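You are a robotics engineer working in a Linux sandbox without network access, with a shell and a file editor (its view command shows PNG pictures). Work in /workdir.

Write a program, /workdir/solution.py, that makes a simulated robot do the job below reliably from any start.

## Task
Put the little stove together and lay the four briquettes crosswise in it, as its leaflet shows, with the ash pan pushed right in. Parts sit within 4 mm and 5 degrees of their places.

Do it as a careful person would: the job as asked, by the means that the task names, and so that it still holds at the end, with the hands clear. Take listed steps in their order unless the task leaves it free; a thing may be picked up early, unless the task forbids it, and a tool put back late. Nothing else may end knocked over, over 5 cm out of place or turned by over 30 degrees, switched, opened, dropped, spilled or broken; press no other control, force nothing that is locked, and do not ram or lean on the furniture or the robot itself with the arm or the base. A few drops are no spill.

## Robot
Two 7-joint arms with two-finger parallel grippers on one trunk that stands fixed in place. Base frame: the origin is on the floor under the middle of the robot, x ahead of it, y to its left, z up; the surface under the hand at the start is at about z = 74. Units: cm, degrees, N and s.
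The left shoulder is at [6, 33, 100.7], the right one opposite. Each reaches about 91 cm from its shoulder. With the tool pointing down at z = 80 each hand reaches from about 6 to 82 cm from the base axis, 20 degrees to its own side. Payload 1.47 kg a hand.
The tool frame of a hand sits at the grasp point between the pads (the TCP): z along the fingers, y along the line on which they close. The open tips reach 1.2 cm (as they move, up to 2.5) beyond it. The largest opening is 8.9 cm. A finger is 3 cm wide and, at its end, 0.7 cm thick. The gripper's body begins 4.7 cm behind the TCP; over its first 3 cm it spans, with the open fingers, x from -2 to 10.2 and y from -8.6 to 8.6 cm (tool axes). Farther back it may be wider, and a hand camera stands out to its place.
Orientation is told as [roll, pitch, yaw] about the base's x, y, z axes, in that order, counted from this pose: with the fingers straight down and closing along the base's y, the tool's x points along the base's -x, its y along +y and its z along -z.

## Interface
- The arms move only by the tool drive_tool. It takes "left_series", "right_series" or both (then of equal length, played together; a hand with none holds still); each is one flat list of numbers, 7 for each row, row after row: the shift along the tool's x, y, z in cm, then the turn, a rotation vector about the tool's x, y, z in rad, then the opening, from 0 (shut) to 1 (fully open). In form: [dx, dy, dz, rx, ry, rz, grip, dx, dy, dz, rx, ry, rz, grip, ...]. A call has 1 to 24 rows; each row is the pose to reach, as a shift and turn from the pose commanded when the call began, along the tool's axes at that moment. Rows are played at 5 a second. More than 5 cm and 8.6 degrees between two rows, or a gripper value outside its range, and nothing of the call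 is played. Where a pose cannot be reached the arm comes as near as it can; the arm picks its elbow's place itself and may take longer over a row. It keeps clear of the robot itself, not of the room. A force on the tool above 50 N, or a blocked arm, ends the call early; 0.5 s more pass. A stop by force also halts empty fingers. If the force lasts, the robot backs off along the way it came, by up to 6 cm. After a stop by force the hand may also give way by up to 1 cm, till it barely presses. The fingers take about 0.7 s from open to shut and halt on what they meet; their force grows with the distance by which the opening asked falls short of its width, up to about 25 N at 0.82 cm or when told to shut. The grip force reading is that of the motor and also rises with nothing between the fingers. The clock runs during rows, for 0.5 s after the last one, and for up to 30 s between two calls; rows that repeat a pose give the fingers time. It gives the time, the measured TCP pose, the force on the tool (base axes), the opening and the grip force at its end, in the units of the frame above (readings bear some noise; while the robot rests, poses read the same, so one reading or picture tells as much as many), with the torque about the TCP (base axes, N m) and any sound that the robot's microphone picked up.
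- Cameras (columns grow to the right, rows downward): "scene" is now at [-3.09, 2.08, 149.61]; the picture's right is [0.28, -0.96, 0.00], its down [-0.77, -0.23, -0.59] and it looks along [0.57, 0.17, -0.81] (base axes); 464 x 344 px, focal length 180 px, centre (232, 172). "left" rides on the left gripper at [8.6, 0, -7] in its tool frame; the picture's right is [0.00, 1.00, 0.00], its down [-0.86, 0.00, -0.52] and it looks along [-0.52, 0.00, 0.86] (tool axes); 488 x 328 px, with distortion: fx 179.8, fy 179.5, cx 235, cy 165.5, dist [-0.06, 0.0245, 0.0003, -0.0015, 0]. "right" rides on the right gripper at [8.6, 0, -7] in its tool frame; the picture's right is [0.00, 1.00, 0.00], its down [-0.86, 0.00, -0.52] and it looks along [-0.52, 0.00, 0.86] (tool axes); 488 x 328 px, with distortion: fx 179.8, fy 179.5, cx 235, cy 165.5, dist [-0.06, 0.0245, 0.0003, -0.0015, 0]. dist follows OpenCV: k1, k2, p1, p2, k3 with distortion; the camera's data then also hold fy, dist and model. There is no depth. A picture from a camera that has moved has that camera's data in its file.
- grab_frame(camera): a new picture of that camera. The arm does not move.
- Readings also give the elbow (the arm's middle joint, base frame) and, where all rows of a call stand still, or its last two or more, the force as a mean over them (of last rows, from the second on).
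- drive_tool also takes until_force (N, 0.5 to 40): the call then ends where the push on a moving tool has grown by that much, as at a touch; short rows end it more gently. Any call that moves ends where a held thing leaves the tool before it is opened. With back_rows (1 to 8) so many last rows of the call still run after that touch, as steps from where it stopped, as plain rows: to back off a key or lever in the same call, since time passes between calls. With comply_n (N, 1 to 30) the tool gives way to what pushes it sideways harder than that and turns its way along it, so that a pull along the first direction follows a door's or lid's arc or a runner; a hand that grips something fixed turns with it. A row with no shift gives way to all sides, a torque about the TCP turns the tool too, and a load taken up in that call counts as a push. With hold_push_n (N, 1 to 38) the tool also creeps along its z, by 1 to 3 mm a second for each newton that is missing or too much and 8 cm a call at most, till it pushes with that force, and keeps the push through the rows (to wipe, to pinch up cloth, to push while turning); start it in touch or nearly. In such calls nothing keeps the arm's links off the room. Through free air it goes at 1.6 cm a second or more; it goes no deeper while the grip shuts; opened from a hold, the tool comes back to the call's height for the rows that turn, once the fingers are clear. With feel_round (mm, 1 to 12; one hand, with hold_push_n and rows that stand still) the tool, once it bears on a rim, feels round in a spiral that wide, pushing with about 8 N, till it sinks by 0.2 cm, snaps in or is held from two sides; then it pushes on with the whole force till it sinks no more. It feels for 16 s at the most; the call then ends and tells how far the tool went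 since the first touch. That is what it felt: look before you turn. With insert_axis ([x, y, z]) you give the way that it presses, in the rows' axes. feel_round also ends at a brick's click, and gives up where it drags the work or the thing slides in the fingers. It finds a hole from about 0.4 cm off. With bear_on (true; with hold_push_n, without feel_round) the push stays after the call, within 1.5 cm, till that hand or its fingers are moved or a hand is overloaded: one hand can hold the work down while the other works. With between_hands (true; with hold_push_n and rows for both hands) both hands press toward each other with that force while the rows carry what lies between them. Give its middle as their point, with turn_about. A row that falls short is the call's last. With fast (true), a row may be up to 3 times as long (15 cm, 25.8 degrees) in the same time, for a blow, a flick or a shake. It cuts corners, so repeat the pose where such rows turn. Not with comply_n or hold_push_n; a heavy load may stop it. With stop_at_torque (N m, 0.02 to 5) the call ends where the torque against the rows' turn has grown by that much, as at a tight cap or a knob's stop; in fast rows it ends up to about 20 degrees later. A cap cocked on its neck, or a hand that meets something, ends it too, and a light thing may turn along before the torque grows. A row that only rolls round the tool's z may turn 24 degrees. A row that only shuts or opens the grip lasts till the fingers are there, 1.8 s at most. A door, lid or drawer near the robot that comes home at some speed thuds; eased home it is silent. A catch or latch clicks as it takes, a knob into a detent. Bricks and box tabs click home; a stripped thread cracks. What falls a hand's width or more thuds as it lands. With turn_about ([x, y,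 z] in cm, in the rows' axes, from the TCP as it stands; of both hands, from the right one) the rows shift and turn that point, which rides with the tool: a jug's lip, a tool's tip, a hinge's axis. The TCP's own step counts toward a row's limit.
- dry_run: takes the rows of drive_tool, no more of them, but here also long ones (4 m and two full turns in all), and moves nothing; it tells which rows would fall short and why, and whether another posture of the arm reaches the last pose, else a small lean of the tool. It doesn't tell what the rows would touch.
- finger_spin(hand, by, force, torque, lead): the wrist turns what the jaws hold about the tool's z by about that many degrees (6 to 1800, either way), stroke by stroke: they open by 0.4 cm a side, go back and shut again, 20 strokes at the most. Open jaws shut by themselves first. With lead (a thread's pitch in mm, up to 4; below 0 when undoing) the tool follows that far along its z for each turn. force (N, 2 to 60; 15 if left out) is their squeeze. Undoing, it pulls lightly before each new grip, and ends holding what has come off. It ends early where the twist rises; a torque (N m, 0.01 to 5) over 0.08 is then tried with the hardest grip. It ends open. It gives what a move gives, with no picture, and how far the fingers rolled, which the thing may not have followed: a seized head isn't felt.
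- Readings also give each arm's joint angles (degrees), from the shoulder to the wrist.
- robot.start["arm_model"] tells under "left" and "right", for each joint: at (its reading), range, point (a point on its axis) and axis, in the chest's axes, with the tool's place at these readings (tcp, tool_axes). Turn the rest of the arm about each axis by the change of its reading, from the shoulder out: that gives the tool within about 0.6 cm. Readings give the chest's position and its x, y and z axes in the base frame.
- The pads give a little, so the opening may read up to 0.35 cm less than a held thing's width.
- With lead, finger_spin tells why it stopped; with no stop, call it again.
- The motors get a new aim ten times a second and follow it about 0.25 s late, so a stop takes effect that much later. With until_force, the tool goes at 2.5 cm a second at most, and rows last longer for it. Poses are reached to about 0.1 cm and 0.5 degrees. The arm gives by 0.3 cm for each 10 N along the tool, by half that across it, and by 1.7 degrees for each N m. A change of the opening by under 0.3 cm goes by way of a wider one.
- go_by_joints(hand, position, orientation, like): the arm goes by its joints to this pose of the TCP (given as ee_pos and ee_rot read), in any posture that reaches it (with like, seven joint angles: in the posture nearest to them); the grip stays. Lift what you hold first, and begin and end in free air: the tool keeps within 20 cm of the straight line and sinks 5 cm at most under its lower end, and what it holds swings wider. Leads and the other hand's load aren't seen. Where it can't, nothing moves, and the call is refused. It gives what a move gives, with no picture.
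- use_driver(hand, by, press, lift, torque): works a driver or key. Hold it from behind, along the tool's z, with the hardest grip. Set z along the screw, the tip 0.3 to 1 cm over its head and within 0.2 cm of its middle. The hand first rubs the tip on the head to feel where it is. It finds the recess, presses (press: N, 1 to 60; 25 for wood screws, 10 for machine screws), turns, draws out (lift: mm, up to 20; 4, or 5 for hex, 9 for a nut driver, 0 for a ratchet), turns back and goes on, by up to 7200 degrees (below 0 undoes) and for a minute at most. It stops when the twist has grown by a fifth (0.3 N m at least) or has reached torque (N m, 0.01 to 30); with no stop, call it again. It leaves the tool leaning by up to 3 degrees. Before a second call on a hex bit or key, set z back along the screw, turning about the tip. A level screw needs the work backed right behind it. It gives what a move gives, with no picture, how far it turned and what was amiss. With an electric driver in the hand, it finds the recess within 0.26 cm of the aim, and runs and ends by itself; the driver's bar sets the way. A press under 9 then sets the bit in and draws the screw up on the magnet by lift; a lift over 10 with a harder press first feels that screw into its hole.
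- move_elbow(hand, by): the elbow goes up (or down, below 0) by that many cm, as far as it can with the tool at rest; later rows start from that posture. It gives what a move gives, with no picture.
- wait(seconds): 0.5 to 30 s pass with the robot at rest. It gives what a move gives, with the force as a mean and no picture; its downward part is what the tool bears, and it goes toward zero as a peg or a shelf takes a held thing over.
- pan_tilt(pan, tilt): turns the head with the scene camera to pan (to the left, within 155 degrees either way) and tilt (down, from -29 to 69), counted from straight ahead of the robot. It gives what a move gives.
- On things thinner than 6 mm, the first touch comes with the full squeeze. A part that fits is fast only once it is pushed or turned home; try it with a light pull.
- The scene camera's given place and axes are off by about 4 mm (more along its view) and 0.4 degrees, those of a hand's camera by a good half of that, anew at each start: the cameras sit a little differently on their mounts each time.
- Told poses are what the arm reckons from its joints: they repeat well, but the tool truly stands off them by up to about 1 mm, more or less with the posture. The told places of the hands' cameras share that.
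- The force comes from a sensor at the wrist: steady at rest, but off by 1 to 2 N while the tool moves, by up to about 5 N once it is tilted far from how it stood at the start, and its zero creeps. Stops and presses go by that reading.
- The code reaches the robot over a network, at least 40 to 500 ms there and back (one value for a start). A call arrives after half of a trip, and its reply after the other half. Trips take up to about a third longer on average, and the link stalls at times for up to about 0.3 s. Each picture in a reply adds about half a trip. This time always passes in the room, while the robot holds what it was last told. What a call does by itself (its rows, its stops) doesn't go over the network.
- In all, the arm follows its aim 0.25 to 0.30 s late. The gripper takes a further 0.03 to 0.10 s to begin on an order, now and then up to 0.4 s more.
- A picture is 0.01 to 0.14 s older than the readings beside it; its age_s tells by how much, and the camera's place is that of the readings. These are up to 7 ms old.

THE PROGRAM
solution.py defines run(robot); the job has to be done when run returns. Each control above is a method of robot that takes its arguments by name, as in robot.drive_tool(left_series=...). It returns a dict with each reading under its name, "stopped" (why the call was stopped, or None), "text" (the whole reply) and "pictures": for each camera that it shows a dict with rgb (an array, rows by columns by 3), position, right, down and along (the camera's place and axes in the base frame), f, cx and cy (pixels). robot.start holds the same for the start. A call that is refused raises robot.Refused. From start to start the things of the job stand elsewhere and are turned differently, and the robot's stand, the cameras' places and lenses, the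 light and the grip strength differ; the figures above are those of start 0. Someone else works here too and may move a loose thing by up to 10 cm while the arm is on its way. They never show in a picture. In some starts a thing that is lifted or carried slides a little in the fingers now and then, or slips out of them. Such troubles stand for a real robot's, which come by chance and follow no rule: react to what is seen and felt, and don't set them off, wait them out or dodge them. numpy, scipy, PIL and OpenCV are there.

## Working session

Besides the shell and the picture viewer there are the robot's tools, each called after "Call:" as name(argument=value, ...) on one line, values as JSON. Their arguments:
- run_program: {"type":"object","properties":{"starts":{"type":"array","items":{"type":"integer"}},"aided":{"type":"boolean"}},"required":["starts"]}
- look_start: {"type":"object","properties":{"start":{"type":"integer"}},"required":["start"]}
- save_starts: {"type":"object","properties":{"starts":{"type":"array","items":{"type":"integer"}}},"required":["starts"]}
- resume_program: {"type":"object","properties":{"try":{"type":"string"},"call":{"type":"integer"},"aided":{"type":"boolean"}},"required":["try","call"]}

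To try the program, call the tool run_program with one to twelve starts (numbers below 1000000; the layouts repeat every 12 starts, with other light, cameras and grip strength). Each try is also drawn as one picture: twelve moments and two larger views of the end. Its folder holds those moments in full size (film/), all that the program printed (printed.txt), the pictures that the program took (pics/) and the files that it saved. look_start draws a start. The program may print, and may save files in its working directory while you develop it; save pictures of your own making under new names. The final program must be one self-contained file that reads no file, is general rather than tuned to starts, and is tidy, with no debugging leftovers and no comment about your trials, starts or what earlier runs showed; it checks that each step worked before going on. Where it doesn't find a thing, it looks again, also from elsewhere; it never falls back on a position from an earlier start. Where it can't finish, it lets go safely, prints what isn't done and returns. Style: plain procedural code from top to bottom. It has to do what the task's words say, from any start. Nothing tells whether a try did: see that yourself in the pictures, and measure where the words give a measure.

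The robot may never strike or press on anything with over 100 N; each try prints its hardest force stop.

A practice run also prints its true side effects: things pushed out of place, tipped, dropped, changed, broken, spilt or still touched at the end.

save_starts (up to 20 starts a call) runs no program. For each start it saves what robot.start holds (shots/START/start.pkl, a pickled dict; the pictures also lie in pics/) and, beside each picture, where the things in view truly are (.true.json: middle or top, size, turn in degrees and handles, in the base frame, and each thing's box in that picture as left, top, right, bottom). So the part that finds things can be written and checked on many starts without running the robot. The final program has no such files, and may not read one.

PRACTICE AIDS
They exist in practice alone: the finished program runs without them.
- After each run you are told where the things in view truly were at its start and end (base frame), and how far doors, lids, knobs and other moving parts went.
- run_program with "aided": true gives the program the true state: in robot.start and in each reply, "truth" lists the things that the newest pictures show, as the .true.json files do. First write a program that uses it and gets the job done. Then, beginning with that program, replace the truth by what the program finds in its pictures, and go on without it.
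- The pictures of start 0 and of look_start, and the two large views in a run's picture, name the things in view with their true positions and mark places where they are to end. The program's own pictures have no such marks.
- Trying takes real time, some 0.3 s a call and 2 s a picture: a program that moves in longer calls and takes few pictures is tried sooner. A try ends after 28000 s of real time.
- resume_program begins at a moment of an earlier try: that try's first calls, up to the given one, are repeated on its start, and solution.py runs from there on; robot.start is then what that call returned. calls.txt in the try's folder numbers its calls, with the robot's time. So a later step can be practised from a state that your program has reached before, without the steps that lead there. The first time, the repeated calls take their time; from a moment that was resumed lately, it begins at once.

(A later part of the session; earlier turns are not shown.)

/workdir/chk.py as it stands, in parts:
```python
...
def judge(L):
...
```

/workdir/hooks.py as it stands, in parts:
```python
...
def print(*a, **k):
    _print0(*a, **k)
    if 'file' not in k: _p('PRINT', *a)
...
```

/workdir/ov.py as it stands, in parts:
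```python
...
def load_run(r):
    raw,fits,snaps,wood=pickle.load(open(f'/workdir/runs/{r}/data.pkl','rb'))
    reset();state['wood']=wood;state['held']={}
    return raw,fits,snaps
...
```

```bash
cd /workdir && cat src/f_job.py hooks.py
```

```text
# ---------------------------------------------------------------- getting about

def go(hand, *poses, **options):
    """A move that nothing should stop."""
    stopped = move(hand, *poses, **options)
    if stopped:
        raise Trouble(f"the {hand} hand was stopped: {stopped}")


def aloft(hand, T):
    """The pose, raised until hand and load pass over everything."""
    points = skin(hand_boxes(4.0), 9)
    if hand in state["held"]:
        part = state["held"][hand]
        points = np.concatenate([points, placed(inv(part["grip"]), skin(SHAPES[part["kind"]], 20))])
    for _ in range(3):
        T = raised(T, max(TABLE + OVERHEAD - placed(in_reach(hand, T), points)[:, 2].min(), 0))
    return in_reach(hand, T)


def rise(hand):
    now = state["aim"][hand]
    top = aloft(hand, now)
    steps = [in_reach(hand, raised(now, height)) for height in np.arange(3, top[2, 3] - now[2, 3] - 1, 3)]
    if top[2, 3] > now[2, 3] + 0.5:
        go(hand, *steps, top, step=3.2)


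def park(hand):
    """Takes a hand out of the other's way, and its arm back to the elbow-up posture."""
    if hand not in state["parked"]:
        spot, yaw = [36, 55 * SIDE[hand], 106], wrap(180 + 36 * SIDE[hand])
        rise(hand)
        if hand in state["used"]:
            go(hand, flat(*spot, yaw) @ DOWN, step=4.6)
        call("go_by_joints", hand=hand, position=spot, orientation=[0, 0, yaw], like=[-36, -20, 0, 120, 0, 80, 0])
        state["aim"][hand] = flat(*spot, yaw) @ DOWN
        note_tool(hand, read_tool(hand), 0)
        state["parked"].add(hand)


def travel(hand, T, width=None):
    """Brings the tool over the pose, clear of all that stands on the bench."""
    park(HANDS[1 - HANDS.index(hand)])
    state["parked"].discard(hand)
    state["used"].add(hand)
    rise(hand)
    go(hand, aloft(hand, T), step=3.2 if hand in state["held"] else 4.6, width=width)


def look_at(hand, point, distance, roll, pitch=20):
    T = flat(0, 0, 0, bearing(hand, point) + 180 + roll) @ pose(turn=(0, pitch, 0)) @ DOWN
    T[:3, 3] = point - placed(T, CAMERA[:3, 3] + distance * np.array([-0.34, 0, 0.94]))
    travel(hand, T, None if hand in state["held"] else FULL_OPENING)
    return look(hand)


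# ---------------------------------------------------------------- looking round

# Spots on the bench to look at, for the left hand, and the wrist's roll: a first round and a second.
ROUNDS = [[(42, 22, -60), (68, 31, 0), (62, 6, 60)], [(40, 4, 30), (50, 42, 50), (70, 16, -50)]]


def free_hand_first():
    return sorted(HANDS, key=lambda hand: hand in state["parked"])


def look_at_frame(hand):
    return [look_at(hand, placed(frame_pose(), (0, 0, 6)), 24, roll, pitch)
            for roll, pitch in ((-115, 10), (-60, -10), (0, 15), (60, -10), (115, 10))]


def nearer_hand():
    return min(HANDS, key=lambda hand: norm(frame_pose()[:3, 3] - SHOULDER[hand]) + 8 * (hand in state["parked"]))


def calibrate(views):
    """Measures how the cameras sit on their mounts, from close looks at the frame from all sides."""
    for hand in free_hand_first():
        views = views + look_at_frame(hand)
    for _ in range(2):
        set_frame(fit_frame(frame_pose(), views, on_table(0.2, 1), True)[0])


def survey(closely=False):
    """Finds the frame and the loose parts; with closely it also checks what is in the stove."""
    views, close, found = [], [], False
    former = [p for p in parts if not p["built"]]
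    for spots in ROUNDS:
        for hand in free_hand_first():
            own = [look_at(hand, np.array([x, SIDE[hand] * y + 3, TABLE]), 36, SIDE[hand] * roll)
                   for x, y, roll in spots]
            if hand not in state["wood"]:
                learn_wood(hand, own)
            views += own
        first = not parts
        parts[:] = [p for p in parts if p["built"]]
        found = find_frame(views)
        if found:
            if first:
                calibrate(views)
            elif closely and not close:
                close = look_at_frame(nearer_hand())
                measure_frame(close)
            find_on_bench(views)
            find_again(former, views + close)
            map_clutter(views)
            if not missing_kinds():
                break
    if not found:
        raise Trouble("the frame is not in sight")
    if close:
        check_stove(close)


def measure_frame(views):
    F, share = fit_frame(frame_pose(), views, np.array([0.3, 0.3, 0.08, 0.15, 0.15, 1.5]))
    if share < 0.45:
        raise Trouble("the frame is not where it was")
    set_frame(F)


def measure_loose(part, views):
    """Measures a part that lies loose; the last picture alone has to bear it out."""
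    T, share = fit(part["kind"], part["pose"], views, on_table(0.4, 3), things(part))
    if min(share, fit(part["kind"], T, views[-1:], on_table(0.03, 0.2), things(part))[1]) < 0.45:
        raise Trouble(f"the {part['kind']} is not where it was")
    part["pose"] = T


def corners(kind):
    return skin(SHAPES[kind], 30)


def apart(kind, A, B):
    """How far a part's corners are apart in two poses."""
    return norm(placed(A, corners(kind)) - placed(B, corners(kind)), axis=1).max()


def measure_held(hand, view, swung=False):
    """Measures how the part sits in the fingers, in which it may have slid or swung."""
    part, tool = state["held"][hand], tool_pose(hand)
    kind, others, start = part["kind"], things(part), tool @ inv(part["taken"])
    if kind == "briquette":
        dark = [(bounds(p["kind"]), p["pose"]) for p in parts if p is not part and LOOKS[p["kind"]][0] == "dark"]
        view = {**view, "clear": view["clear"] * uncovered(view, dark)}
    T, share = fit(kind, start, [view], np.array([0.25, 0.06, 0.25, 0.5, 0.5, 0.5]), others, about=tool)
    if kind != "briquette" and (swung or share < 0.65 or kind == "pan"):
        wide = fit(kind, start, [view], np.array([0.6, 0.08, 0.6, 0.7, 4, 0.7]), others, about=tool)
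        if wide[1] > share + (0 if swung else 0.05):
            T, share = wide
        if share < 0.45:
            raise Trouble(f"the {kind} sits askew in the fingers")
    if apart(kind, T, start) > 0.5:
        part["taken"] = inv(T) @ tool
    part.update(pose=T, grip=inv(T) @ tool)


def off_place(part, step):
    """By how many cm and degrees a part is off a place."""
    middle = pose(bounds(part["kind"])[0].mean(0))
    return min((gap(part["pose"] @ middle, frame_pose() @ PLACES[step][1] @ flat(0, 0, 0, flip) @ middle)
                for flip in flips(part["kind"])), key=lambda off: off[1])


def measure_placed(part, views):
    """Measures a part that has been let go in the stove. Returns whether the pictures bear it out."""
    spread = np.array([0.3, 0.3, 0.05, 0.1, 0.5, 2] if part["kind"] == "briquette" else [0.3, 0.3, 0.2, 1, 1, 2])
    T, share = fit(part["kind"], part["pose"], views, spread, things(part))
    if share > 0.4:
        part["pose"] = T
    return share > 0.4


def check_stove(views):
    """Counts as loose again what has left its place, together with all that covers it."""
    for part in [p for p in parts[1:] if p["built"]]:
        layer = LAYERS[part["step"]] if part["built"] else None
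        above = [p for p in parts[1:] if p["built"] and layer and LAYERS[p["step"]] > layer]
        if part["built"] and not (above and layer < 3):
            seen = measure_placed(part, views)
            distance, angle = off_place(part, part["step"])
            if distance > 0.45 or angle > 5 or not (seen or above):
                for loose in [part, *above]:
                    loose.update(built=False, step=None)


# ---------------------------------------------------------------- taking and putting

# Heights over its place at which a part is lined up, how closely, and how far it then has to drop freely
LEVELS = {"grate": ((9.9, 0.1, 8.7), (1.2, 0.08, 0.8)), "briquette": ((1.2, 0.12, 0.1),), "pot rest": ((2.1, 0.08, 1.4),),
          "narrow tile": ((9.2, 0.07, 1.8),), "wide tile": ((9.2, 0.07, 1.8),)}
NUDGES = [(0, 0), (0, 0), (0.12, 0), (-0.12, 0), (0, 0.12), (0, -0.12), (0.25, 0), (-0.25, 0)]


def release(hand, width):
    state["held"].pop(hand, None)
    set_grip(hand, width + 0.7)
    go(hand, backed_off(state["aim"][hand], 4.5), step=1.5)


def way_out(part):
    """The level shift that frees a part to be lifted: out of the frame's mouth, or from under the shelf."""
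    body = placed(part["pose"], corners(part["kind"]))
    x, y, z = placed(inv(frame_pose()), body).T
    if part["kind"] == "pan" and abs(x).max() < 9 and y.max() < 7 and z.max() < 5:
        return -frame_pose()[:3, 1] * max(y.max() + 9, 0)
    return np.array([-1, 0, 0]) * max(body[:, 0].max() + 0.8 - SHELF_EDGE, 0) * (body[:, 2].max() < TABLE + 4.2)


def take(part, hand, pick, grip):
    kind = part["kind"]
    _, width, wide, _, _ = GRIPS[kind]
    travel(hand, backed_off(part["pose"] @ pick, 4.5), wide)
    views = [look(hand)]
    measure_loose(part, views)
    go(hand, backed_off(part["pose"] @ pick, 4.5), step=3, until_force=8)
    measure_loose(part, views + [look(hand)])
    go(hand, backed_off(part["pose"] @ pick, 3.5), part["pose"] @ pick, step=1, until_force=6)
    set_grip(hand, 0)
    view, tool = look(hand), tool_pose(hand)
    off = inv(part["pose"] @ pick) @ tool
    grip = grip @ pose(off[:3, 3] * (1, 0, 1), turn_of(off) * (0, 1, 0))
    share = fit(kind, tool @ inv(grip), [view], np.array([0.1, 0.1, 0.1, 1, 0.5, 1]), things(part), about=tool)[1]
    if abs(opening(hand) - width) > 0.45 or share < 0.4:
        release(hand, max(opening(hand), width))
        raise Trouble(f"the fingers missed the {kind}")
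    out = way_out(part)
    part.update(grip=grip, taken=grip, home=None if in_stove(part) else pose(out) @ part["pose"])
    state["held"][hand] = part
    go(hand, *[pose(shift) @ state["aim"][hand] for shift in (0.4 * UP, out + 0.4 * UP, out + 3 * UP)], step=1)


def misfit(part, goal):
    """How far the part's lower corners are from where they would be at the goal, seen from above."""
    foot = corners(part["kind"])
    foot = foot[foot[:, 2] < 1.2]
    return abs(placed(inv(goal) @ part["pose"], foot) - foot)[:, :2].max()


def line_up(hand, seat, closely, swung=False):
    """Brings the held part to a pose in the frame, measuring both in the same picture."""
    part = state["held"][hand]
    for _ in range(4):
        go(hand, frame_pose() @ seat @ part["grip"], step=1, until_force=6)
        view = look(hand)
        measure_held(hand, view, swung)
        measure_frame([view])
        if misfit(part, frame_pose() @ seat) < closely:
            break


def sink(hand, goal, force):
    """Lowers the held part straight to the goal's height, or until it bears. Returns the height left."""
    part = state["held"][hand]
    move(hand, raised(state["aim"][hand], goal[2, 3] - part["pose"][2, 3]), step=0.3, until_force=force)
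    return part["pose"][2, 3] - goal[2, 3]


def has_swung(hand):
    """Whether the held part has caught at one end and swung round in the fingers."""
    part = state["held"][hand]
    view = look(hand)
    T, share = fit(part["kind"], part["pose"], [view], np.array([0.1, 0.08, 0.1, 0.7, 6, 0.7]), things(part),
                   about=tool_pose(hand) @ pose((0, 0, 1.7)))
    return gap(T, part["pose"])[1] > 3


def lower_in(hand, seat):
    part = state["held"][hand]
    kind = part["kind"]
    travel(hand, frame_pose() @ seat @ part["grip"])
    view = look(hand)
    measure_held(hand, view)
    measure_frame([view])
    for height, closely, drop in LEVELS[kind]:
        for attempt, nudge in enumerate(NUDGES):
            line_up(hand, seat @ pose((*nudge, height)), closely, attempt > 0)
            over = state["aim"][hand]
            if sink(hand, frame_pose() @ raised(seat, height - drop), 3) < 0.25 and not ("tile" in kind and has_swung(hand)):
                break
            go(hand, over, step=1)
        else:
            raise Trouble(f"the {kind} catches on its way down")
    if sink(hand, frame_pose() @ raised(seat, -0.4), 3 if kind == "briquette" else 7) > 1.3:
        raise Trouble(f"the {kind} does not go down into its place")


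def slide_in(hand, seat):
    part = state["held"][hand]

    def before(distance, aside, height):
        return frame_pose() @ seat @ pose((-distance, aside, height)) @ part["grip"]

    travel(hand, before(PAN_RUN, 0, 0))
    for height in (3, 0.4):
        measure_held(hand, look(hand))
        go(hand, before(PAN_RUN, 0, height), step=1, until_force=6)
    for attempt, aside in enumerate((0, 0, 0.2, -0.2, 0.4, -0.4)):
        measure_held(hand, look(hand), attempt > 0)
        go(hand, before(PAN_RUN, aside, 0.4), step=1)
        move(hand, before(3, aside, 0.4), step=0.5, until_force=4)
        if gap(part["pose"], frame_pose() @ seat)[0] < 9:
            break
        go(hand, before(PAN_RUN, aside, 0.4), step=1)
    else:
        raise Trouble("the pan catches at the frame's mouth")
    line_up(hand, seat @ pose((-3, 0, 0.3)), 0.2)
    for force in (3, 5):
        move(hand, before(-0.3, 0, 0.1), step=0.2, until_force=force)
        if (inv(frame_pose() @ seat) @ part["pose"])[0, 3] > -0.15:
            break


def put_down(hand, spot):
    part = state["held"][hand]
    spot = spot @ flat(0, 0, 0, best_goal(hand, part, part["grip"], spot, False)[1])
    travel(hand, spot @ part["grip"])
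    go(hand, raised(spot, 3) @ part["grip"], step=2, until_force=8)
    sink(hand, raised(spot, -0.5), 3)
    release(hand, GRIPS[part["kind"]][1])


def let_go():
    """Puts what a hand still holds back where it came from, or on a free spot."""
    for hand, part in list(state["held"].items()):
        go(hand, pose(way_out(part)) @ state["aim"][hand], step=1)
        spots = free_spots(part) if part["home"] is None else [part["home"]]
        spot = next((T for T in spots if best_goal(hand, part, part["grip"], T, False)[0] < TOUCH), part["home"])
        if spot is None:
            raise Trouble(f"there is no room to put the {part['kind']} down")
        put_down(hand, spot)


def set_aside(part, spots):
    """Moves a part to the first of the spots to which a hand can bring it."""
    for spot in spots[::1 + len(spots) // 12]:
        cost, *grasp = best_grasp(part, spot, False)
        if cost < FAR:
            take(part, *grasp)
            return put_down(grasp[0], spot)
    raise Trouble(f"no hand can move the {part['kind']}")


def in_stove(part):
    x, y, _ = placed(inv(frame_pose()) @ part["pose"], skin(SHAPES[part["kind"]], 2)).T
    return bool(((abs(x) < 8) & (abs(y) < 7.2)).any())


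def build_in(step):
    """Fetches a part for this step, puts it in its place, and looks whether it sits right."""
    kind, seat = PLACES[step]
    loose = [p for p in parts if p["kind"] == kind and not p["built"]]
    if not loose:
        raise Trouble(f"no {kind} is in sight")
    options = [(best_grasp(part, frame_pose() @ seat, True), part) for part in [p for p in loose if in_stove(p)] or loose]
    (cost, *grasp), part = min(options, key=lambda option: option[0][0])
    if cost >= FAR:
        return set_aside(part, [T for T in free_spots(part) if abs(T[1, 3]) < 12 and T[0, 3] < 60])
    hand = grasp[0]
    take(part, *grasp)
    seat = seat @ flat(0, 0, 0, best_goal(hand, part, part["grip"], frame_pose() @ seat, True)[1])
    (slide_in if kind == "pan" else lower_in)(hand, seat)
    release(hand, GRIPS[kind][1])
    part["pose"] = frame_pose() @ seat
    view = look(hand)
    measure_frame([view])
    if not (measure_placed(part, [view]) and count_in(part, step)):
        raise Trouble(f"the {kind} does not sit right")


def count_in(part, step):
    """Counts the part as built in if it lies in this place."""
    distance, angle = off_place(part, step)
    if part["kind"] == PLACES[step][0] and distance < (0.3 if part["kind"] == "briquette" else 0.36) and angle < 3.5:
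        part.update(built=True, step=step)
    return part["built"]


# ---------------------------------------------------------------- moving the frame

POST_WIDTH = 2.6


def pull_frame(post, pull):
    """Takes the frame by a post and draws it over the bench."""
    position, heading = level(frame_pose())
    path = [lifted(*drawn(position, heading, post, pull * s)) for s in np.linspace(0.001, 1, 9)]
    corner, options = np.sign([post.real, post.imag, 1]), []
    for hand, yaw, lean in itertools.product(HANDS, (0, 90, 180, 270), (0, -8, 8)):
        site = corner * ((7.3, 5.7, 9.0) if yaw % 180 else (6.5, 6.5, 9.0))
        grip = pose(site, (0, 0, yaw)) @ pose(turn=(0, lean, 0)) @ DOWN @ pose((0, 0, -tip_reach(POST_WIDTH)))
        askew = abs(np.sin(np.angle(heading * 1j / pull) + np.radians(yaw)))
        cost = max(strain(hand, raised(F @ grip, 4)) for F in path) + 3 * askew + abs(lean) / 2
        options.append((cost + crowding(path[0] @ grip, 5.0, things()), hand, grip))
    cost, hand, grip = min(options, key=lambda option: option[0])
    if cost >= TOUCH:
        raise Trouble("no hand can take hold of the frame")
    travel(hand, frame_pose() @ grip, 5.0)
    measure_frame([look(hand)])
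    go(hand, raised(frame_pose() @ grip, 5), frame_pose() @ grip, step=1, until_force=6)
    set_grip(hand, 0)
    if abs(opening(hand) - POST_WIDTH) > 0.5:
        release(hand, 4.3)
        raise Trouble("the fingers missed the frame")
    position, heading = level(frame_pose())
    path = [lifted(*drawn(position, heading, post, pull * s)) @ grip for s in np.linspace(0, 1, int(abs(pull)) + 2)[1:]]
    move(hand, *path, step=1.3)
    set_frame(lifted(*level(tool_pose(hand) @ inv(grip))))
    release(hand, 4.3)


def make_room(step):
    """Sees to it that the hands reach the places to come, and that the pan has a free run."""
    needed = PLACES[step:] if step else PLACES[:1]
    for _ in range(6):
        position, heading = level(frame_pose())
        if beyond_reach(position, heading, needed) < 1 and (step or not in_pans_way(obstacle_map()[0], position, heading)):
            return
        pulls, blockers = plan_frame(needed, PLACES[step:])
        if blockers:
            set_aside(blockers[0], free_spots(blockers[0], pulls))
        elif pulls:
            pull_frame(*pulls[0])
        else:
            return
        survey()


# ---------------------------------------------------------------- the job

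def work_on(step):
    """Does the next thing toward a step: what lies loose in the stove is dealt with first."""
    strays = sorted((p for p in parts if not p["built"] and in_stove(p)), key=lambda p: p["pose"][2, 3])
    if strays and any(count_in(strays[0], other) for other in open_steps() if LAYERS[other] == LAYERS[step]):
        return
    if len(strays) > 1 or strays and strays[0]["kind"] != PLACES[step][0]:
        return set_aside(strays[-1], free_spots(strays[-1]))
    if step < 2 and not strays:
        make_room(step)
    build_in(step)


def run(robot):
    state.update(robot=robot, reading=robot.start, grip={hand: 1.0 for hand in HANDS}, held={}, parked=set(), used=set(),
                 mount={hand: np.eye(4) for hand in HANDS}, wood={}, rack=[])
    state["tool"] = {hand: read_tool(hand) for hand in HANDS}
    state["aim"] = dict(state["tool"])
    parts.clear()
    for attempt in range(8):
        try:
            let_go()
            for hand in HANDS:
                park(hand)
            survey(closely=attempt > 0)
            for _ in range(3 * len(PLACES)):
                if open_steps():
                    work_on(open_steps()[0])
            check_stove(look_at_frame(nearer_hand()))
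            if not open_steps():
                break
        except Trouble as trouble:
            print(f"Looking again, as {trouble}.")
    try:
        let_go()
        for hand in HANDS:
            park(hand)
    except Trouble as trouble:
        print(f"The hands are not clear: {trouble}.")
    left = [PLACES[step][0] for step in open_steps()]
    print("Not in place: " + ", ".join(left) if left else "The stove is together.")


# ---- dev hooks
import pickle, time, sys, traceback
np.set_printoptions(precision=2, suppress=True, linewidth=220)
_LOG = open('log.txt', 'w'); _raw = []; _fits = []; _n = [0]; _truth = [None]; _snaps = []
def _p(*a):
    print('%6.1f' % state['reading']['time_s'], *a, file=_LOG, flush=True)
def _from_truth(t):
    n=t['name'];x,y,z=t['centre'];a=t['yaw'];z0=t['foot_top_z'][0]
    if n=='stove frame': return 'frame',flat(x,y,z0,a)@pose((0,1.75,0)),t['tilt']
    if n=='ash pan': return 'pan',flat(x,y,z0,a+90)@pose((-4.1,0,0)),t['tilt']
    if n=='pot rest': return 'pot rest',flat(x,y,z0,a+90)@pose((0,-2.03,0)),t['tilt']
    k={'grate':'grate','test briquette':'briquette','narrow clay tile':'narrow tile','wide clay tile':'wide tile'}.get(n)
    if k: return k,flat(x,y,z0,a),t['tilt']
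def _err(kind, T):
    tr = _truth[0]
    if not tr: return ''
    tr = tr['things'] if isinstance(tr, dict) else tr
    c = [r for r in map(_from_truth, tr) if r and r[0] == kind]
    if not c: return 'no truth'
    _, B, tilt = min(c, key=lambda r: norm(r[1][:3,3]-T[:3,3]))
    D = inv(B) @ T; a = yaw_of(D)
    if kind not in ('frame','pan','pot rest'): a = (a+90) % 180 - 90
    return 'ERR %s %.1f tilt %.1f/%s' % (D[:3,3], a, np.degrees(np.arccos(min(T[2,2],1))), tilt)
_call0 = call
def call(control, **a):
    _n[0] += 1
    r = _call0(control, **a)
    hand = a.get('hand') or ('left' if 'left_series' in a else 'right')
    o = {k: v for k, v in a.items() if 'series' not in k and k not in ('hand','like','orientation')}
    rows = len(a.get(hand+'_series', [])) // 7
    _p('#%d' % _n[0], control[:5], hand[0], rows, o or '', np.array(r[hand+'_ee_pos']), np.round(r[hand+'_ee_rot'],1), 'F', np.round(r[hand+'_wrist_force'],1), 'T', np.round(r[hand+'_torque'],2), 'op', r[hand+'_opening'],
       'J', np.round(r[hand+'_joint angles']).astype(int)[[2,3,6]], r['stopped'] or '', [l for l in r['text'].split('\n') if 'sound' in l.lower() or 'short' in l.lower()] or '')
    return r
def snapshot(hand):
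    _n[0] += 1
    r = state['robot'].grab_frame(camera=hand)
    _truth[0] = r.get('truth')
    _raw.append((hand, r['pictures'][hand], opening(hand), _truth[0]))
    _p('#%d' % _n[0], 'look', hand, 'view', len(_raw) - 1)
    return r['pictures'][hand]
_look0 = look
def look(hand):
    v = _look0(hand); v['id'] = len(_raw) - 1
    return v
_fit0 = fit
def fit(kind, T, views, spread, others=(), about=None, riders=(), calibrate=False):
    mount = dict(state['mount']); t = time.process_time()
    R, share = _fit0(kind, T, views, spread, others, about, riders, calibrate)
    who = sys._getframe(1).f_code.co_name
    if who == 'fit_frame': who = sys._getframe(2).f_code.co_name
    if who not in ('find_frame', 'find_on_bench', 'find_fallen'):
        _fits.append(dict(kind=kind, T=T, ids=[v['id'] for v in views], spread=spread, others=list(others), about=about, riders=riders, R=R, share=share, mount=mount, who=who))
        D = inv(T) @ R
        _p('   fit%d' % (len(_fits)-1), who, kind, 'share %.2f' % share, 'moved', D[:3,3], turn_of(D), _err(kind, R), '%.1fs' % (time.process_time()-t))
        if calibrate: _p('   mounts', [np.r_[M[:3,3], turn_of(M)] for M in state['mount'].values()])
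    return R, share
def _wrap(name):
    f = globals()[name]
    def g(*a, **k):
        _p('>>', name, *[x if isinstance(x, (str, int, complex)) else x.get('kind') if isinstance(x, dict) else '' for x in a])
        r = f(*a, **k)
        if name == 'survey':
            _p('   found', r, [(p['kind'][:2], *np.round(p['pose'][:2,3],1).tolist(), round(yaw_of(p['pose']))) for p in parts])
        if name in ('survey', 'build_in'):
            _snaps.append((name, _n[0], {k: (dict(v) if isinstance(v, dict) else v) for k, v in state.items() if k not in ('robot', 'reading')}, [dict(p) for p in parts]))
        return r
    globals()[name] = g
for _name in ('survey', 'build_in', 'take', 'line_up', 'release', 'pull_frame', 'set_aside', 'calibrate', 'slide_in', 'lower_in', 'let_go', 'check_stove', 'put_down'):
    if _name in globals(): _wrap(_name)
_misfit0 = misfit
def misfit(part, goal):
    r = _misfit0(part, goal); D = inv(goal) @ part['pose']; _p('   misfit %.2f' % r, D[:3,3], turn_of(D)); return r
_off0 = off_place
def off_place(part, step):
    r = _off0(part, step); _p('   off_place', step, part['kind'], '%.2f %.1f' % r); return r
_grasp0 = best_grasp
def best_grasp(part, goal, built):
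    t = time.process_time(); r = _grasp0(part, goal, built)
    _p('   grasp', part['kind'], part['pose'][:2,3], '%.1f' % r[0], *([r[1], 'lean %.0f' % np.degrees(np.arcsin(r[2][2,0])), 'x %.1f' % r[2][0,3], 'across %.0f' % np.degrees(np.arcsin(r[2][2,1]))] if len(r) > 1 else []), '%.1fs' % (time.process_time()-t)); return r
_print0 = print
def print(*a, **k):
    _print0(*a, **k)
    if 'file' not in k: _p('PRINT', *a)
_run0 = run
def run(robot):
    t = time.process_time()
    try:
        _run0(robot)
    except Exception:
        _p(traceback.format_exc()); print(traceback.format_exc().strip().split('\n')[-1])
    _p('cpu', time.process_time() - t)
    _p('calls', _n[0])
    pickle.dump((_raw, _fits, _snaps, state['wood']), open('data.pkl', 'wb'))
```

```bash
cd /workdir && cat chk.py ln.sh lg.sh ov.py crop.py && ls runs | tail -20 && python chk.py runs/014_start3 runs/014_start6 runs/014_start11
```

```text
# final truth vs places (aided runs): worst errors for each run
from ov import *
np.set_printoptions(precision=2,suppress=True,linewidth=200)
def judge(L):
    T=[(from_truth(t),t) for t in L if from_truth(t)]
    F=[r[1] for r,t in T if r[0]=='frame'][0];out=[]
    for k,S in PLACES:
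        c=[(r[1],t) for r,t in T if r[0]==k]
        if not c: out.append((k,None));continue
        P,t=min(c,key=lambda c:norm((inv(F@S)@c[0])[:3,3]))
        e=sym_err(k,P,F@S);out.append((k,e,t['tilt']))
    return out
if __name__=='__main__':
  for r in sys.argv[1:]:
    raw,fits,snaps=load_run(r);seen={}
    L=raw[-1][3]
    if not L: print(r,'no truth');continue
    print(r,' '.join('%s:%s'%(o[0][:2],'-' if o[1] is None else '%.2f/%.0f/%.0f'%(norm(o[1][:3]),abs(o[1][3]),o[2])) for o in judge(L)))
#!/bin/bash
# ln.sh run from to
sed -n "$2,$3p" /workdir/runs/$1/log.txt | grep -v " look \|File\|~~" | sed -e 's/  */ /g' -e "s/{'until_force': \([0-9.]*\)}/uf\1/" -e 's/\[ /[/g' -e 's/ \]/]/g' -e 's/the force on the tool changed.*/FORCE/' -e 's/; the commanded pose.*//' -e 's/ T \[[^]]*\]//' -e 's/ drive / /' -e 's/measure_//' -e 's/ [0-9.]*s$//' -e 's/ J \[[^]]*\]//' | cut -c1-200
#!/bin/bash
# lg.sh run from-pattern [nth] [count]
awk -v p="$2" -v n="${3:-1}" '$0~p{k++} k>=n' /workdir/runs/$1/log.txt | grep -v " look \|File\|~~" | sed -e 's/  */ /g' -e "s/{'until_force': \([0-9.]*\)}/uf\1/" -e 's/\[ /[/g' -e 's/ \]/]/g' -e 's/the force on the tool changed.*/FORCE/' -e 's/; the commanded pose.*//' -e 's/ T \[[^]]*\]//' -e 's/ drive / /' -e 's/measure_//' -e 's/ [0-9.]*s$//' | head -${4:-40} | cut -c1-200
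# usage: ov.py run out cols scale fitid...   draws fits;  vN draws a bare view
from dev import *
import sys
def load_run(r):
    raw,fits,snaps,wood=pickle.load(open(f'/workdir/runs/{r}/data.pkl','rb'))
    reset();state['wood']=wood;state['held']={}
    return raw,fits,snaps
def V(raw,i):
    v=view_of(*raw[i][:3]);v['id']=i;return v
def sheet(ims,cols,out):
    H,W=ims[0].shape[:2];M=np.zeros((H*((len(ims)+cols-1)//cols),W*cols,3),np.uint8)
    for i,im in enumerate(ims): M[i//cols*H:i//cols*H+H,i%cols*W:i%cols*W+W]=im
    cv2.imwrite(out,M)
if __name__=='__main__':
    raw,fits,snaps=load_run(sys.argv[1]);ims=[];s=float(sys.argv[3])
    for a in sys.argv[4:]:
        if a[0]=='v': im=draw(V(raw,int(a[1:])),[],s=s);t=a
        else:
            ff=[fits[int(b)] for b in a.split('+')];f=ff[0];state['mount']=f['mount'];v=V(raw,f['ids'][-1])
            im=cv2.resize((255*(v['image'].clip(0,255)/255)**.7).astype(np.uint8)[...,::-1],None,fx=s,fy=s,interpolation=cv2.INTER_CUBIC)
            for g,c in zip(ff,((0,255,0),(0,255,255),(255,0,255),(0,0,255))):
                P,D,S=visible_edges(g['kind'],g['R'],v,g['others'])
                if len(P):
                    for p in pixels(v,placed(inv(camera(v))@g['R'],P)): cv2.circle(im,tuple(np.round((p+.5)*s-.5).astype(int).tolist()),1 if s>2 else 0,c,-1)
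            im=cv2.rotate(im,cv2.ROTATE_180);t=a+' '+' '.join('%.2f'%g['share'] for g in ff)
        im=np.ascontiguousarray(im);cv2.putText(im,t,(5,18),0,0.6,(0,255,255),2);ims.append(im)
    sheet(ims,int(sys.argv[2]),'/workdir/pics/m.png')
# crop.py run cols scale x0 y0 x1 y1 fits...   (crop in rotated picture px)
import sys,subprocess,cv2,numpy as np
run,cols,s=sys.argv[1],int(sys.argv[2]),float(sys.argv[3]);x0,y0,x1,y1=[int(float(a)*s) for a in sys.argv[4:8]];F=sys.argv[8:]
subprocess.run(['python','ov.py',run,'1',str(s)]+F);M=cv2.imread('pics/m.png');H=M.shape[0]//len(F)
ims=[M[i*H:(i+1)*H][y0:y1,x0:x1].copy() for i in range(len(F))]
for im,f in zip(ims,F): cv2.putText(im,f,(5,18),0,0.6,(0,255,255),2)
while len(ims)%cols: ims.append(0*ims[0])
cv2.imwrite('pics/m.png',np.vstack([np.hstack(ims[i:i+cols]) for i in range(0,len(ims),cols)]))
011_start7
012_start0
012_start10
012_start4
012_start8
013_start0
013_start1
013_start10
013_start11
013_start2
013_start3
013_start4
013_start5
013_start6
013_start7
013_start8
013_start9
014_start11
014_start3
014_start6Traceback (most recent call last):
  File "/workdir/chk.py", line 15, in <module>
    raw,fits,snaps=load_run(r);seen={}
                   ~~~~~~~~^^^
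  File "/workdir/ov.py", line 5, in load_run
    raw,fits,snaps,wood=pickle.load(open(f'/workdir/runs/{r}/data.pkl','rb'))
                                    ~~~~^^^^^^^^^^^^^^^^^^^^^^^^^^^^^^^^^^^^
FileNotFoundError: [Errno 2] No such file or directory: '/workdir/runs/runs/014_start3/data.pkl'
```

```bash
cd /workdir && for r in runs/014_start3 runs/014_start6 runs/014_start11; do echo $r; grep -n "pan" $r/log.txt | grep -v grasp | cut -c1-190 | head -30; done
```

```text
runs/014_start3
50:  83.3 >> take pan right  
55: 112.8    fit2 measure_loose pan share 0.83 moved [-0.03 -0.13 -0.02] [ 0.   -0.    0.45] ERR [-0.02 -0.03  0.02] 0.5 tilt 0.0/0 0.1s
56: 112.8    fit3 measure_loose pan share 0.84 moved [-0.   -0.01 -0.02] [ 0.   -0.    0.04] ERR [-0.02 -0.04 -0.  ] 0.6 tilt 0.0/0 0.1s
59: 118.8    fit4 measure_loose pan share 0.86 moved [-0.08  0.04 -0.05] [ 0.    0.01 -0.3 ] ERR [-0.1   0.01 -0.04] 0.2 tilt 0.0/0 0.1s
60: 118.8    fit5 measure_loose pan share 0.85 moved [-0.01  0.   -0.01] [ 0.   -0.01 -0.  ] ERR [-0.11  0.01 -0.05] 0.2 tilt 0.0/0 0.1s
64: 123.2    fit6 take pan share 0.88 moved [-0.    0.    0.03] [ 0.08 -0.12 -0.06] ERR [-0.11  0.16 -0.01] -0.6 tilt 0.1/0 0.1s
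70: 129.6    fit7 measure_held pan share 0.88 moved [-0.01 -0.01  0.03] [ 0.04 -0.02 -0.07] ERR [-0.19  0.05  0.1 ] -0.1 tilt 0.3/0 0.1s
71: 129.6    fit8 measure_held pan share 0.88 moved [-0.01 -0.    0.03] [ 0.06 -0.03 -0.08] ERR [-0.19  0.05  0.1 ] -0.1 tilt 0.3/0 0.1s
74: 136.1    fit9 measure_held pan share 0.87 moved [-0.   -0.01  0.03] [ 0.02 -0.   -0.04] ERR [-0.15  0.    0.1 ] -0.0 tilt 0.3/0 0.1s
75: 136.1    fit10 measure_held pan share 0.87 moved [-0.   -0.01  0.03] [ 0.04  0.01 -0.05] ERR [-0.15  0.    0.1 ] -0.0 tilt 0.3/0 0.1s
78: 137.9    fit11 measure_held pan share 0.87 moved [-0.   -0.01  0.04] [ 0.02  0.02 -0.04] ERR [-0.21 -0.04  0.02] -0.0 tilt 0.3/0 0.1s
79: 137.9    fit12 measure_held pan share 0.86 moved [ 0.   -0.01  0.04] [ 0.04  0.07 -0.04] ERR [-0.2  -0.04  0.02] -0.0 tilt 0.3/0 0.1s
85: 145.2    fit13 measure_held pan share 0.77 moved [-0.01 -0.    0.03] [-0.01 -0.06 -0.07] ERR [-0.17  0.03  0.  ] -0.1 tilt 0.3/0 0.1s
86: 145.2    fit14 measure_held pan share 0.77 moved [-0.01 -0.    0.03] [ 0.   -0.1  -0.08] ERR [-0.17  0.03 -0.  ] -0.1 tilt 0.3/0 0.1s
95: 152.4    fit17 measure_placed pan share 0.78 moved [-0.06  0.03 -0.15] [-0.06  0.3   0.05] ERR [-0.15 -0.01 -0.02] 0.1 tilt 0.5/0 0.0s
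96: 152.4    off_place 0 pan 0.17 0.3
582: 631.0    fit140 measure_placed pan share 0.49 moved [ 0.05 -0.01  0.  ] [-0.07 -0.02 -0.91] ERR [-0.01  0.06 -0.1 ] -1.3 tilt 0.2/0 0.1s
583: 631.0    off_place 0 pan 0.17 0.9
687: 717.7    fit169 measure_placed pan share 0.47 moved [ 0.12 -0.02 -0.1 ] [-0.2  -0.06  0.71] ERR [-0.    0.07 -0.13] -0.5 tilt 0.5/0 0.1s
688: 717.7    off_place 0 pan 0.28 0.4
runs/014_start6
93: 184.7 >> take pan left  
96: 198.1    fit7 measure_loose pan share 0.86 moved [ 0.   -0.03 -0.02] [-0.    0.    0.07] ERR [ 0.22  0.   -0.06] 0.0 tilt 0.0/0 0.1s
97: 198.1    fit8 measure_loose pan share 0.87 moved [-0.    0.   -0.02] [-0. -0. -0.] ERR [ 0.22  0.   -0.08] -0.0 tilt 0.0/0 0.1s
100: 204.8    fit9 measure_loose pan share 0.86 moved [-0.08 -0.03 -0.05] [ 0.01  0.   -0.09] ERR [ 0.14 -0.03 -0.1 ] -0.1 tilt 0.0/0 0.2s
101: 204.8    fit10 measure_loose pan share 0.84 moved [-0.01 -0.   -0.01] [ 0.01 -0.01  0.01] ERR [ 0.13 -0.03 -0.11] -0.1 tilt 0.0/0 0.1s
105: 210.1    fit11 take pan share 0.88 moved [-0.02 -0.03  0.04] [ 0.16 -0.15  0.05] ERR [ 0.12 -0.08 -0.06] -0.0 tilt 0.1/0 0.1s
111: 216.6    fit12 measure_held pan share 0.91 moved [-0.03 -0.03  0.03] [ 0.05 -0.17  0.03] ERR [ 0.05 -0.06 -0.09] -0.1 tilt 0.2/0 0.1s
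112: 216.6    fit13 measure_held pan share 0.90 moved [-0.03 -0.03  0.02] [ 0.08 -0.29  0.03] ERR [ 0.05 -0.06 -0.09] -0.1 tilt 0.3/0 0.1s
115: 223.8    fit14 measure_held pan share 0.88 moved [-0.02 -0.03  0.04] [ 0.02 -0.11 -0.03] ERR [ 0.1   0.01 -0.03] -0.1 tilt 0.1/0 0.1s
116: 223.8    fit15 measure_held pan share 0.88 moved [-0.02 -0.03  0.03] [ 0.03 -0.23 -0.01] ERR [ 0.1   0.01 -0.04] -0.1 tilt 0.2/0 0.1s
119: 226.4    fit16 measure_held pan share 0.89 moved [-0.02 -0.03  0.04] [ 0.01 -0.09 -0.04] ERR [ 0.09 -0.03 -0.04] -0.1 tilt 0.1/0 0.1s
120: 226.4    fit17 measure_held pan share 0.88 moved [-0.02 -0.03  0.03] [ 0.02 -0.2  -0.02] ERR [ 0.09 -0.03 -0.05] -0.1 tilt 0.2/0 0.1s
126: 234.7    fit18 measure_held pan share 0.83 moved [-0.02 -0.03  0.04] [-0.01 -0.16 -0.03] ERR [ 0.07 -0.01 -0.02] -0.1 tilt 0.2/0 0.1s
127: 234.7    fit19 measure_held pan share 0.82 moved [-0.03 -0.03  0.02] [ 0.   -0.32 -0.  ] ERR [ 0.07 -0.01 -0.03] -0.1 tilt 0.3/0 0.1s
136: 242.9    fit22 measure_placed pan share 0.77 moved [-0.06 -0.01 -0.13] [-0.06  0.4  -0.17] ERR [ 0.04 -0.05 -0.05] -0.2 tilt 0.4/0 0.0s
137: 242.9    off_place 0 pan 0.17 0.4
668: 841.2    fit165 measure_placed pan share 0.72 moved [-0.01  0.02 -0.03] [-0.02 -0.21 -0.02] ERR [-0.    0.05 -0.15] -0.9 tilt 0.3/0 0.1s
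669: 841.2    off_place 0 pan 0.18 0.3
runs/014_start11
77: 154.8 >> take pan left  
82: 176.2    fit3 measure_loose pan share 0.84 moved [-0.02  0.05 -0.02] [-0.    0.01 -0.54] ERR [-0.08  0.02 -0.05] -0.1 tilt 0.0/0 0.1s
83: 176.2    fit4 measure_loose pan share 0.84 moved [-0.    0.   -0.02] [-0.    0.01 -0.01] ERR [-0.08  0.02 -0.06] -0.1 tilt 0.0/0 0.1s
86: 182.5    fit5 measure_loose pan share 0.83 moved [ 0.09 -0.05 -0.02] [ 0.01 -0.01  0.39] ERR [ 0.01 -0.03 -0.07] 0.3 tilt 0.0/0 0.2s
87: 182.5    fit6 measure_loose pan share 0.85 moved [-0. -0. -0.] [ 0.01 -0.01  0.01] ERR [ 0.01 -0.03 -0.07] 0.3 tilt 0.0/0 0.1s
91: 187.3    fit7 take pan share 0.91 moved [ 0.02 -0.01  0.02] [-0.02 -0.19 -0.18] ERR [-0.07 -0.04 -0.05] 0.1 tilt 0.3/0 0.1s
97: 193.4    fit8 measure_held pan share 0.91 moved [ 0.   -0.01  0.03] [-0.05 -0.08 -0.16] ERR [0.02 0.12 0.07] -0.2 tilt 0.2/0 0.1s
98: 193.4    fit9 measure_held pan share 0.90 moved [ 0.   -0.01  0.03] [-0.04 -0.14 -0.17] ERR [0.02 0.12 0.07] -0.2 tilt 0.1/0 0.1s
101: 200.3    fit10 measure_held pan share 0.89 moved [ 0.01 -0.    0.04] [-0.01 -0.01 -0.16] ERR [0.03 0.05 0.03] -0.3 tilt 0.3/0 0.1s
102: 200.3    fit11 measure_held pan share 0.89 moved [ 0.01 -0.    0.04] [ 0.01  0.01 -0.18] ERR [0.03 0.05 0.03] -0.3 tilt 0.3/0 0.1s
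105: 202.5    fit12 measure_held pan share 0.91 moved [ 0.01 -0.01  0.03] [-0.02 -0.03 -0.15] ERR [0.03 0.07 0.01] 0.3 tilt 0.2/0 0.1s
106: 202.5    fit13 measure_held pan share 0.91 moved [ 0.01 -0.01  0.03] [ 0.   -0.05 -0.16] ERR [0.03 0.07 0.01] 0.2 tilt 0.2/0 0.1s
112: 210.2    fit14 measure_held pan share 0.84 moved [ 0.01 -0.    0.04] [-0.09 -0.13 -0.04] ERR [-0.01  0.02 -0.06] 0.4 tilt 0.3/0 0.1s
113: 210.2    fit15 measure_held pan share 0.83 moved [ 0.01 -0.    0.02] [-0.12 -0.26 -0.03] ERR [-0.01  0.02 -0.07] 0.4 tilt 0.4/0 0.1s
118: 211.6    fit17 measure_held pan share 0.86 moved [ 0.01 -0.    0.03] [-0.1  -0.14 -0.04] ERR [0.03 0.1  0.09] -0.1 tilt 0.4/1 0.1s
119: 211.6    fit18 measure_held pan share 0.86 moved [ 0.01 -0.    0.03] [-0.13 -0.25 -0.03] ERR [0.03 0.1  0.08] -0.1 tilt 0.2/1 0.1s
128: 219.5    fit21 measure_placed pan share 0.79 moved [-0.1   0.02 -0.14] [ 0.23  0.32 -0.18] ERR [-0.04  0.11 -0.05] -0.1 tilt 0.5/0 0.0s
129: 219.5    off_place 0 pan 0.18 0.4
360: 534.9    fit66 measure_placed pan share 0.65 moved [-0.23 -0.09  0.12] [-0.2  -0.41  0.41] ERR [-0.18 -0.02  0.02] 0.5 tilt 0.1/0 0.2s
361: 534.9    off_place 0 pan 0.35 0.2
443: 634.3    fit86 measure_placed pan share 0.67 moved [-0.04 -0.01 -0.06] [-0.09  0.03 -0.08] ERR [-0.23 -0.04 -0.08] 0.5 tilt 0.1/0 0.2s
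444: 634.3    off_place 0 pan 0.40 0.2
827:1026.5    fit186 measure_placed pan share 0.54 moved [ 0.03 -0.01  0.01] [-0.18  0.07  0.03] ERR [-0.22 -0.07 -0.04] 0.4 tilt 0.5/0 0.1s
828:1026.5    off_place 0 pan 0.37 0.3
901:1094.6    fit207 measure_placed pan share 0.50 moved [-0.1  -0.    0.06] [-0.04  0.03  0.14] ERR [-0.19 -0.04 -0.04] 0.5 tilt 0.4/0 0.2s
902:1094.6    off_place 0 pan 0.46 0.5
950:1155.3    fit217 find_again pan share 0.63 moved [-0.02 -0.01 -0.02] [0.6  0.35 0.08] ERR [-0.21 -0.05 -0.05] 0.6 tilt 0.5/0 0.2s
951:1155.3    fit218 find_again pan share 0.63 moved [-0.  0. -0.] [ 0.06  0.03 -0.02] ERR [-0.21 -0.05 -0.06] 0.5 tilt 0.5/0 0.2s
970:1155.3    off_place 0 pan 0.37 0.6
973:1155.3 >> take pan left  
```

```bash
cd /workdir && python chk.py 014_start3 014_start6 014_start11; cat dev.py; cat > t20.py <<'E'
# true pan position in the frame at the end of aided runs
from ov import *
from chk import judge
np.set_printoptions(precision=2,suppress=True,linewidth=200)
for r in sys.argv[1:]:
    raw,fits,snaps=load_run(r)
    for x in raw[::-1]:
        L=x[3]
        if L and any(t['name']=='ash pan' for t in L) and any(t['name']=='stove frame' for t in L):
            print(r,judge(L)[0]);break
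E
python t20.py 013_start{0,1,2,3,4,5,6,7,8,9,10,11} 014_start{3,6,11}
```

```text
014_start3 pa:0.04/0/0 gr:0.12/0/0 br:0.16/1/0 br:0.33/1/0 br:0.10/0/0 br:0.11/1/0 na:0.12/0/0 na:0.23/0/0 wi:0.11/1/0 wi:0.11/0/0 po:0.12/0/0 po:0.11/0/0
014_start6 pa:0.14/1/0 gr:0.10/1/0 br:0.13/0/0 br:0.11/0/0 br:0.12/0/0 br:0.19/0/0 na:0.21/1/0 na:0.11/0/0 wi:0.12/0/0 wi:0.11/1/0 po:0.10/0/0 po:0.10/0/0
014_start11 pa:0.30/0/0 gr:0.19/0/0 br:0.17/0/0 br:0.52/0/30 br:0.17/0/0 br:0.15/1/0 na:0.19/1/0 na:0.12/0/0 wi:0.15/0/0 wi:0.12/0/0 po:0.09/0/0 po:0.08/0/0
import json,pickle,glob,os,time
for f in sorted(glob.glob('/workdir/src/[a-z]_*.py')): exec(compile(open(f).read(),f,'exec'))
def from_truth(t):
    n=t['name'];x,y,z=t['centre'];a=t['yaw'];z0=t['foot_top_z'][0]
    if n=='stove frame': return 'frame',flat(x,y,z0,a)@pose((0,1.75,0))
    if n=='ash pan': return 'pan',flat(x,y,z0,a+90)@pose((-4.1,0,0))
    if n=='pot rest': return 'pot rest',flat(x,y,z0,a+90)@pose((0,-2.03,0))
    k={'grate':'grate','test briquette':'briquette','narrow clay tile':'narrow tile','wide clay tile':'wide tile'}.get(n)
    if k: return k,flat(x,y,z0,a)
def truth(s):
    T={}
    for c in ['scene','left','right']:
        for t in json.load(open(f'/workdir/shots/{s%12}/pics/000_{c}.true.json'))['things']: T[(t['name'],tuple(t['centre']))]=t
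    return [r for r in map(from_truth,T.values()) if r]
def raw_survey(s): return pickle.load(open(f'/workdir/runs/008_start{s or 12}/survey.pkl','rb'))
def reset(): parts.clear();state.update(mount={h:np.eye(4) for h in HANDS},wood={},rack=[])
def survey_views(s):
    reset();V=[view_of(h,c,r[h+'_opening']) for h,c,r in raw_survey(s)]
    for h in HANDS: learn_wood(h,[v for v in V if v['hand']==h])
    return V
def sym_err(k,A,B):
    out=[]
    for f in ((0,) if k in('frame','pan','pot rest') else (0,180)):
        D=inv(B)@A@pose(turn=(0,0,f));out.append((abs(yaw_of(D)),D[:3,3],yaw_of(D)))
    o=min(out,key=lambda a:a[0]);return np.r_[o[1],o[2]]
def draw(view,things,others=(),s=2,crop=None):
    im=cv2.resize((255*(view['image'].clip(0,255)/255)**.7).astype(np.uint8)[...,::-1],None,fx=s,fy=s,interpolation=cv2.INTER_CUBIC)
    im[cv2.resize(cv2.morphologyEx(view['clear'],cv2.MORPH_GRADIENT,np.ones((2,2))),None,fx=s,fy=s)>0.7]=(255,0,255)
    for k,T in things:
        P,D,S=visible_edges(k,T,view,[o for o in others if o[1] is not T])
        if len(P)==0: continue
        for p,o in zip(pixels(view,placed(inv(camera(view))@T,P)),S.all(1)): cv2.circle(im,tuple(np.round((p+.5)*s-.5).astype(int).tolist()),1 if s>2 else 0,(0,255,255) if o else (0,255,0),-1)
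    return cv2.rotate(im,cv2.ROTATE_180)
def load_world(s):
    st,pp=pickle.load(open(f'/workdir/pics/world{s}.pkl','rb'));state.update(st);parts[:]=pp
def world_map(extra=()):
    im=np.dstack([255-state['clutter']*12-40*(state['clutter']>0)]*3).clip(0,255).astype(np.uint8)
    for p in parts: im[footprint(p['kind'],p['pose'])==0]=(255,100,0) if p['kind']=='frame' else (0,160,0)
    for k,T,c in extra:
        f=footprint(k,T);im[(f>0)&(f<0.5)]=c
    return im[::-1,::-1]
013_start0 ('pan', array([-0.07, -0.08,  0.  ,  0.  ]), 0)
013_start1 ('pan', array([0.01, 0.02, 0.  , 0.  ]), 0)
013_start2 ('pan', array([-0.1 , -0.07,  0.  ,  0.  ]), 0)
013_start3 ('pan', array([-0.06, -0.16,  0.  ,  1.  ]), 0)
013_start4 ('pan', array([-0.01,  0.01,  0.  ,  0.  ]), 0)
013_start5 ('pan', array([-0.02, -0.08,  0.  ,  0.  ]), 0)
013_start6 ('pan', array([-0.1 , -0.18,  0.  ,  1.  ]), 0)
013_start7 ('pan', array([ 0.05, -0.03,  0.  ,  0.  ]), 0)
013_start8 ('pan', array([-0.11, -0.03,  0.  ,  0.  ]), 0)
013_start9 ('pan', array([-0.03,  0.04,  0.  ,  0.  ]), 0)
013_start10 ('pan', array([-0.1 , -0.11,  0.  ,  0.  ]), 0)
013_start11 ('pan', array([-0.16, -0.09,  0.  ,  0.  ]), 0)
014_start3 ('pan', array([-0.02,  0.04,  0.  ,  0.  ]), 0)
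014_start6 ('pan', array([-0.03, -0.14,  0.  ,  1.  ]), 0)
014_start11 ('pan', array([-0.3 , -0.03,  0.  ,  0.  ]), 0)
```

```bash
cd /workdir && cat > t21.py <<'E'
# true position of parts in the frame over time
from ov import *
from chk import judge
np.set_printoptions(precision=2,suppress=True,linewidth=200)
raw,fits,snaps=load_run(sys.argv[1]);k=int(sys.argv[2]);last=None
for i,x in enumerate(raw):
    L=x[3]
    if L and any(t['name']=='stove frame' for t in L):
        o=judge(L)[k]
        if o[1] is None: continue
        s=str(o[1])+str(o[2])
        if s!=last: print(i,s,[(t['centre'],t['yaw']) for t in L if t['name']=='stove frame'])
        last=s
E
python t21.py 014_start11 0; ./ln.sh 014_start11 106 130
```

```text
0 [ -5.59 -17.41  -0.5  -26.  ]0 [([67.4, 18.4, 81.5], -170.0)]
17 [-15.42  -3.91  -0.5  -58.  ]0 [([65.5, 13.5, 81.5], -138.0)]
25 [-15.35  -3.97  -0.5  -58.  ]0 [([65.5, 13.5, 81.5], -138.0)]
26 [-14.27   0.07  17.    -0.  ]0 [([65.5, 13.5, 81.5], -138.0)]
27 [-14.27   0.07   3.    -0.  ]0 [([65.5, 13.5, 81.5], -138.0)]
28 [-14.27   0.07   0.4   -0.  ]0 [([65.5, 13.5, 81.5], -138.0)]
29 [-3.02  0.16  0.3  -0.  ]0 [([65.5, 13.5, 81.5], -138.0)]
30 [-3.07 -0.05  0.3  -0.  ]1 [([65.5, 13.5, 81.5], -138.0)]
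31 [-0.1  -0.04  0.   -0.  ]0 [([65.5, 13.5, 81.5], -138.0)]
33 [-0.26  0.09  0.   -1.  ]0 [([56.8, 13.5, 81.5], 162.0)]
40 [-0.3  -0.03  0.    0.  ]0 [([57.0, 10.1, 81.5], 147.0)]
 202.5 fit13 held pan share 0.91 moved [0.01 -0.01 0.03] [0. -0.05 -0.16] ERR [0.03 0.07 0.01] 0.2 tilt 0.2/0
 203.9 #79 l 1 [50. 30.84 77.71] [0.1 0.3 132.4] F [0.4 0.2 -1.3] op 1.6 
 209.2 #80 l 23 uf4 [57.5 22.53 77.67] [0.1 0.3 132.4] F [0. 0.2 -1.3] op 1.6 
 209.2 >> line_up left 
 210.2 #81 l 1 uf6 [57.51 22.54 77.52] [0.1 0.3 132.4] F [0.4 0.1 -1.3] op 1.6 
 210.2 fit14 held pan share 0.84 moved [0.01 -0. 0.04] [-0.09 -0.13 -0.04] ERR [-0.01 0.02 -0.06] 0.4 tilt 0.3/0
 210.2 fit15 held pan share 0.83 moved [0.01 -0. 0.02] [-0.12 -0.26 -0.03] ERR [-0.01 0.02 -0.07] 0.4 tilt 0.4/0
 210.2 fit16 frame frame share 0.81 moved [0.06 0.04 0.09] [-0.06 -0.01 0.03] ERR [-0.06 -0.03 0.08] 0.1 tilt 0.1/0
 210.2 misfit 0.21 [0. 0.14 -0.16] [-0.18 -0.33 0.32]
 211.6 #83 l 1 uf6 [57.43 22.46 77.72] [-0.2 -0.3 131.9] F [0.4 0.4 -1.5] op 1.6 
 211.6 fit17 held pan share 0.86 moved [0.01 -0. 0.03] [-0.1 -0.14 -0.04] ERR [0.03 0.1 0.09] -0.1 tilt 0.4/1
 211.6 fit18 held pan share 0.86 moved [0.01 -0. 0.03] [-0.13 -0.25 -0.03] ERR [0.03 0.1 0.08] -0.1 tilt 0.2/1
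 211.6 fit19 frame frame share 0.81 moved [-0.01 -0.01 -0.02] [-0.02 -0. -0.01] ERR [-0.07 -0.04 0.06] 0.0 tilt 0.1/0
 211.6 misfit 0.04 [-0.01 -0.01 -0.] [0.1 0.21 -0.15]
 216.4 #85 l 17 uf3 [59.39 20.23 77.45] [-0.2 -0.3 131.9] F [-0.3 0.7 -1.2] op 1.6 stopped in row 17 (left hand): FORCE
 216.4 >> release left 
 217.9 #86 l 3 [59.44 20.22 77.5] [-0.2 -0.3 131.9] F [0.4 0.5 -0.1] op 2.19 
 219.5 #87 l 4 [59.44 20.23 82.1] [-0.2 -0.2 132.] F [0.1 0.2 0.] op 2.19 
 219.5 fit20 frame frame share 0.91 moved [-0.01 0. -0.01] [0. 0.04 -0.] ERR [-0.07 -0.03 0.05] 0.0 tilt 0.1/0
 219.5 fit21 placed pan share 0.79 moved [-0.1 0.02 -0.14] [0.23 0.32 -0.18] ERR [-0.04 0.11 -0.05] -0.1 tilt 0.5/0
 219.5 off_place 0 pan 0.18 0.4
 219.5 >> pull_frame (7.3+6.5j) (-18.83555361263683+5.04697137949916j)
```

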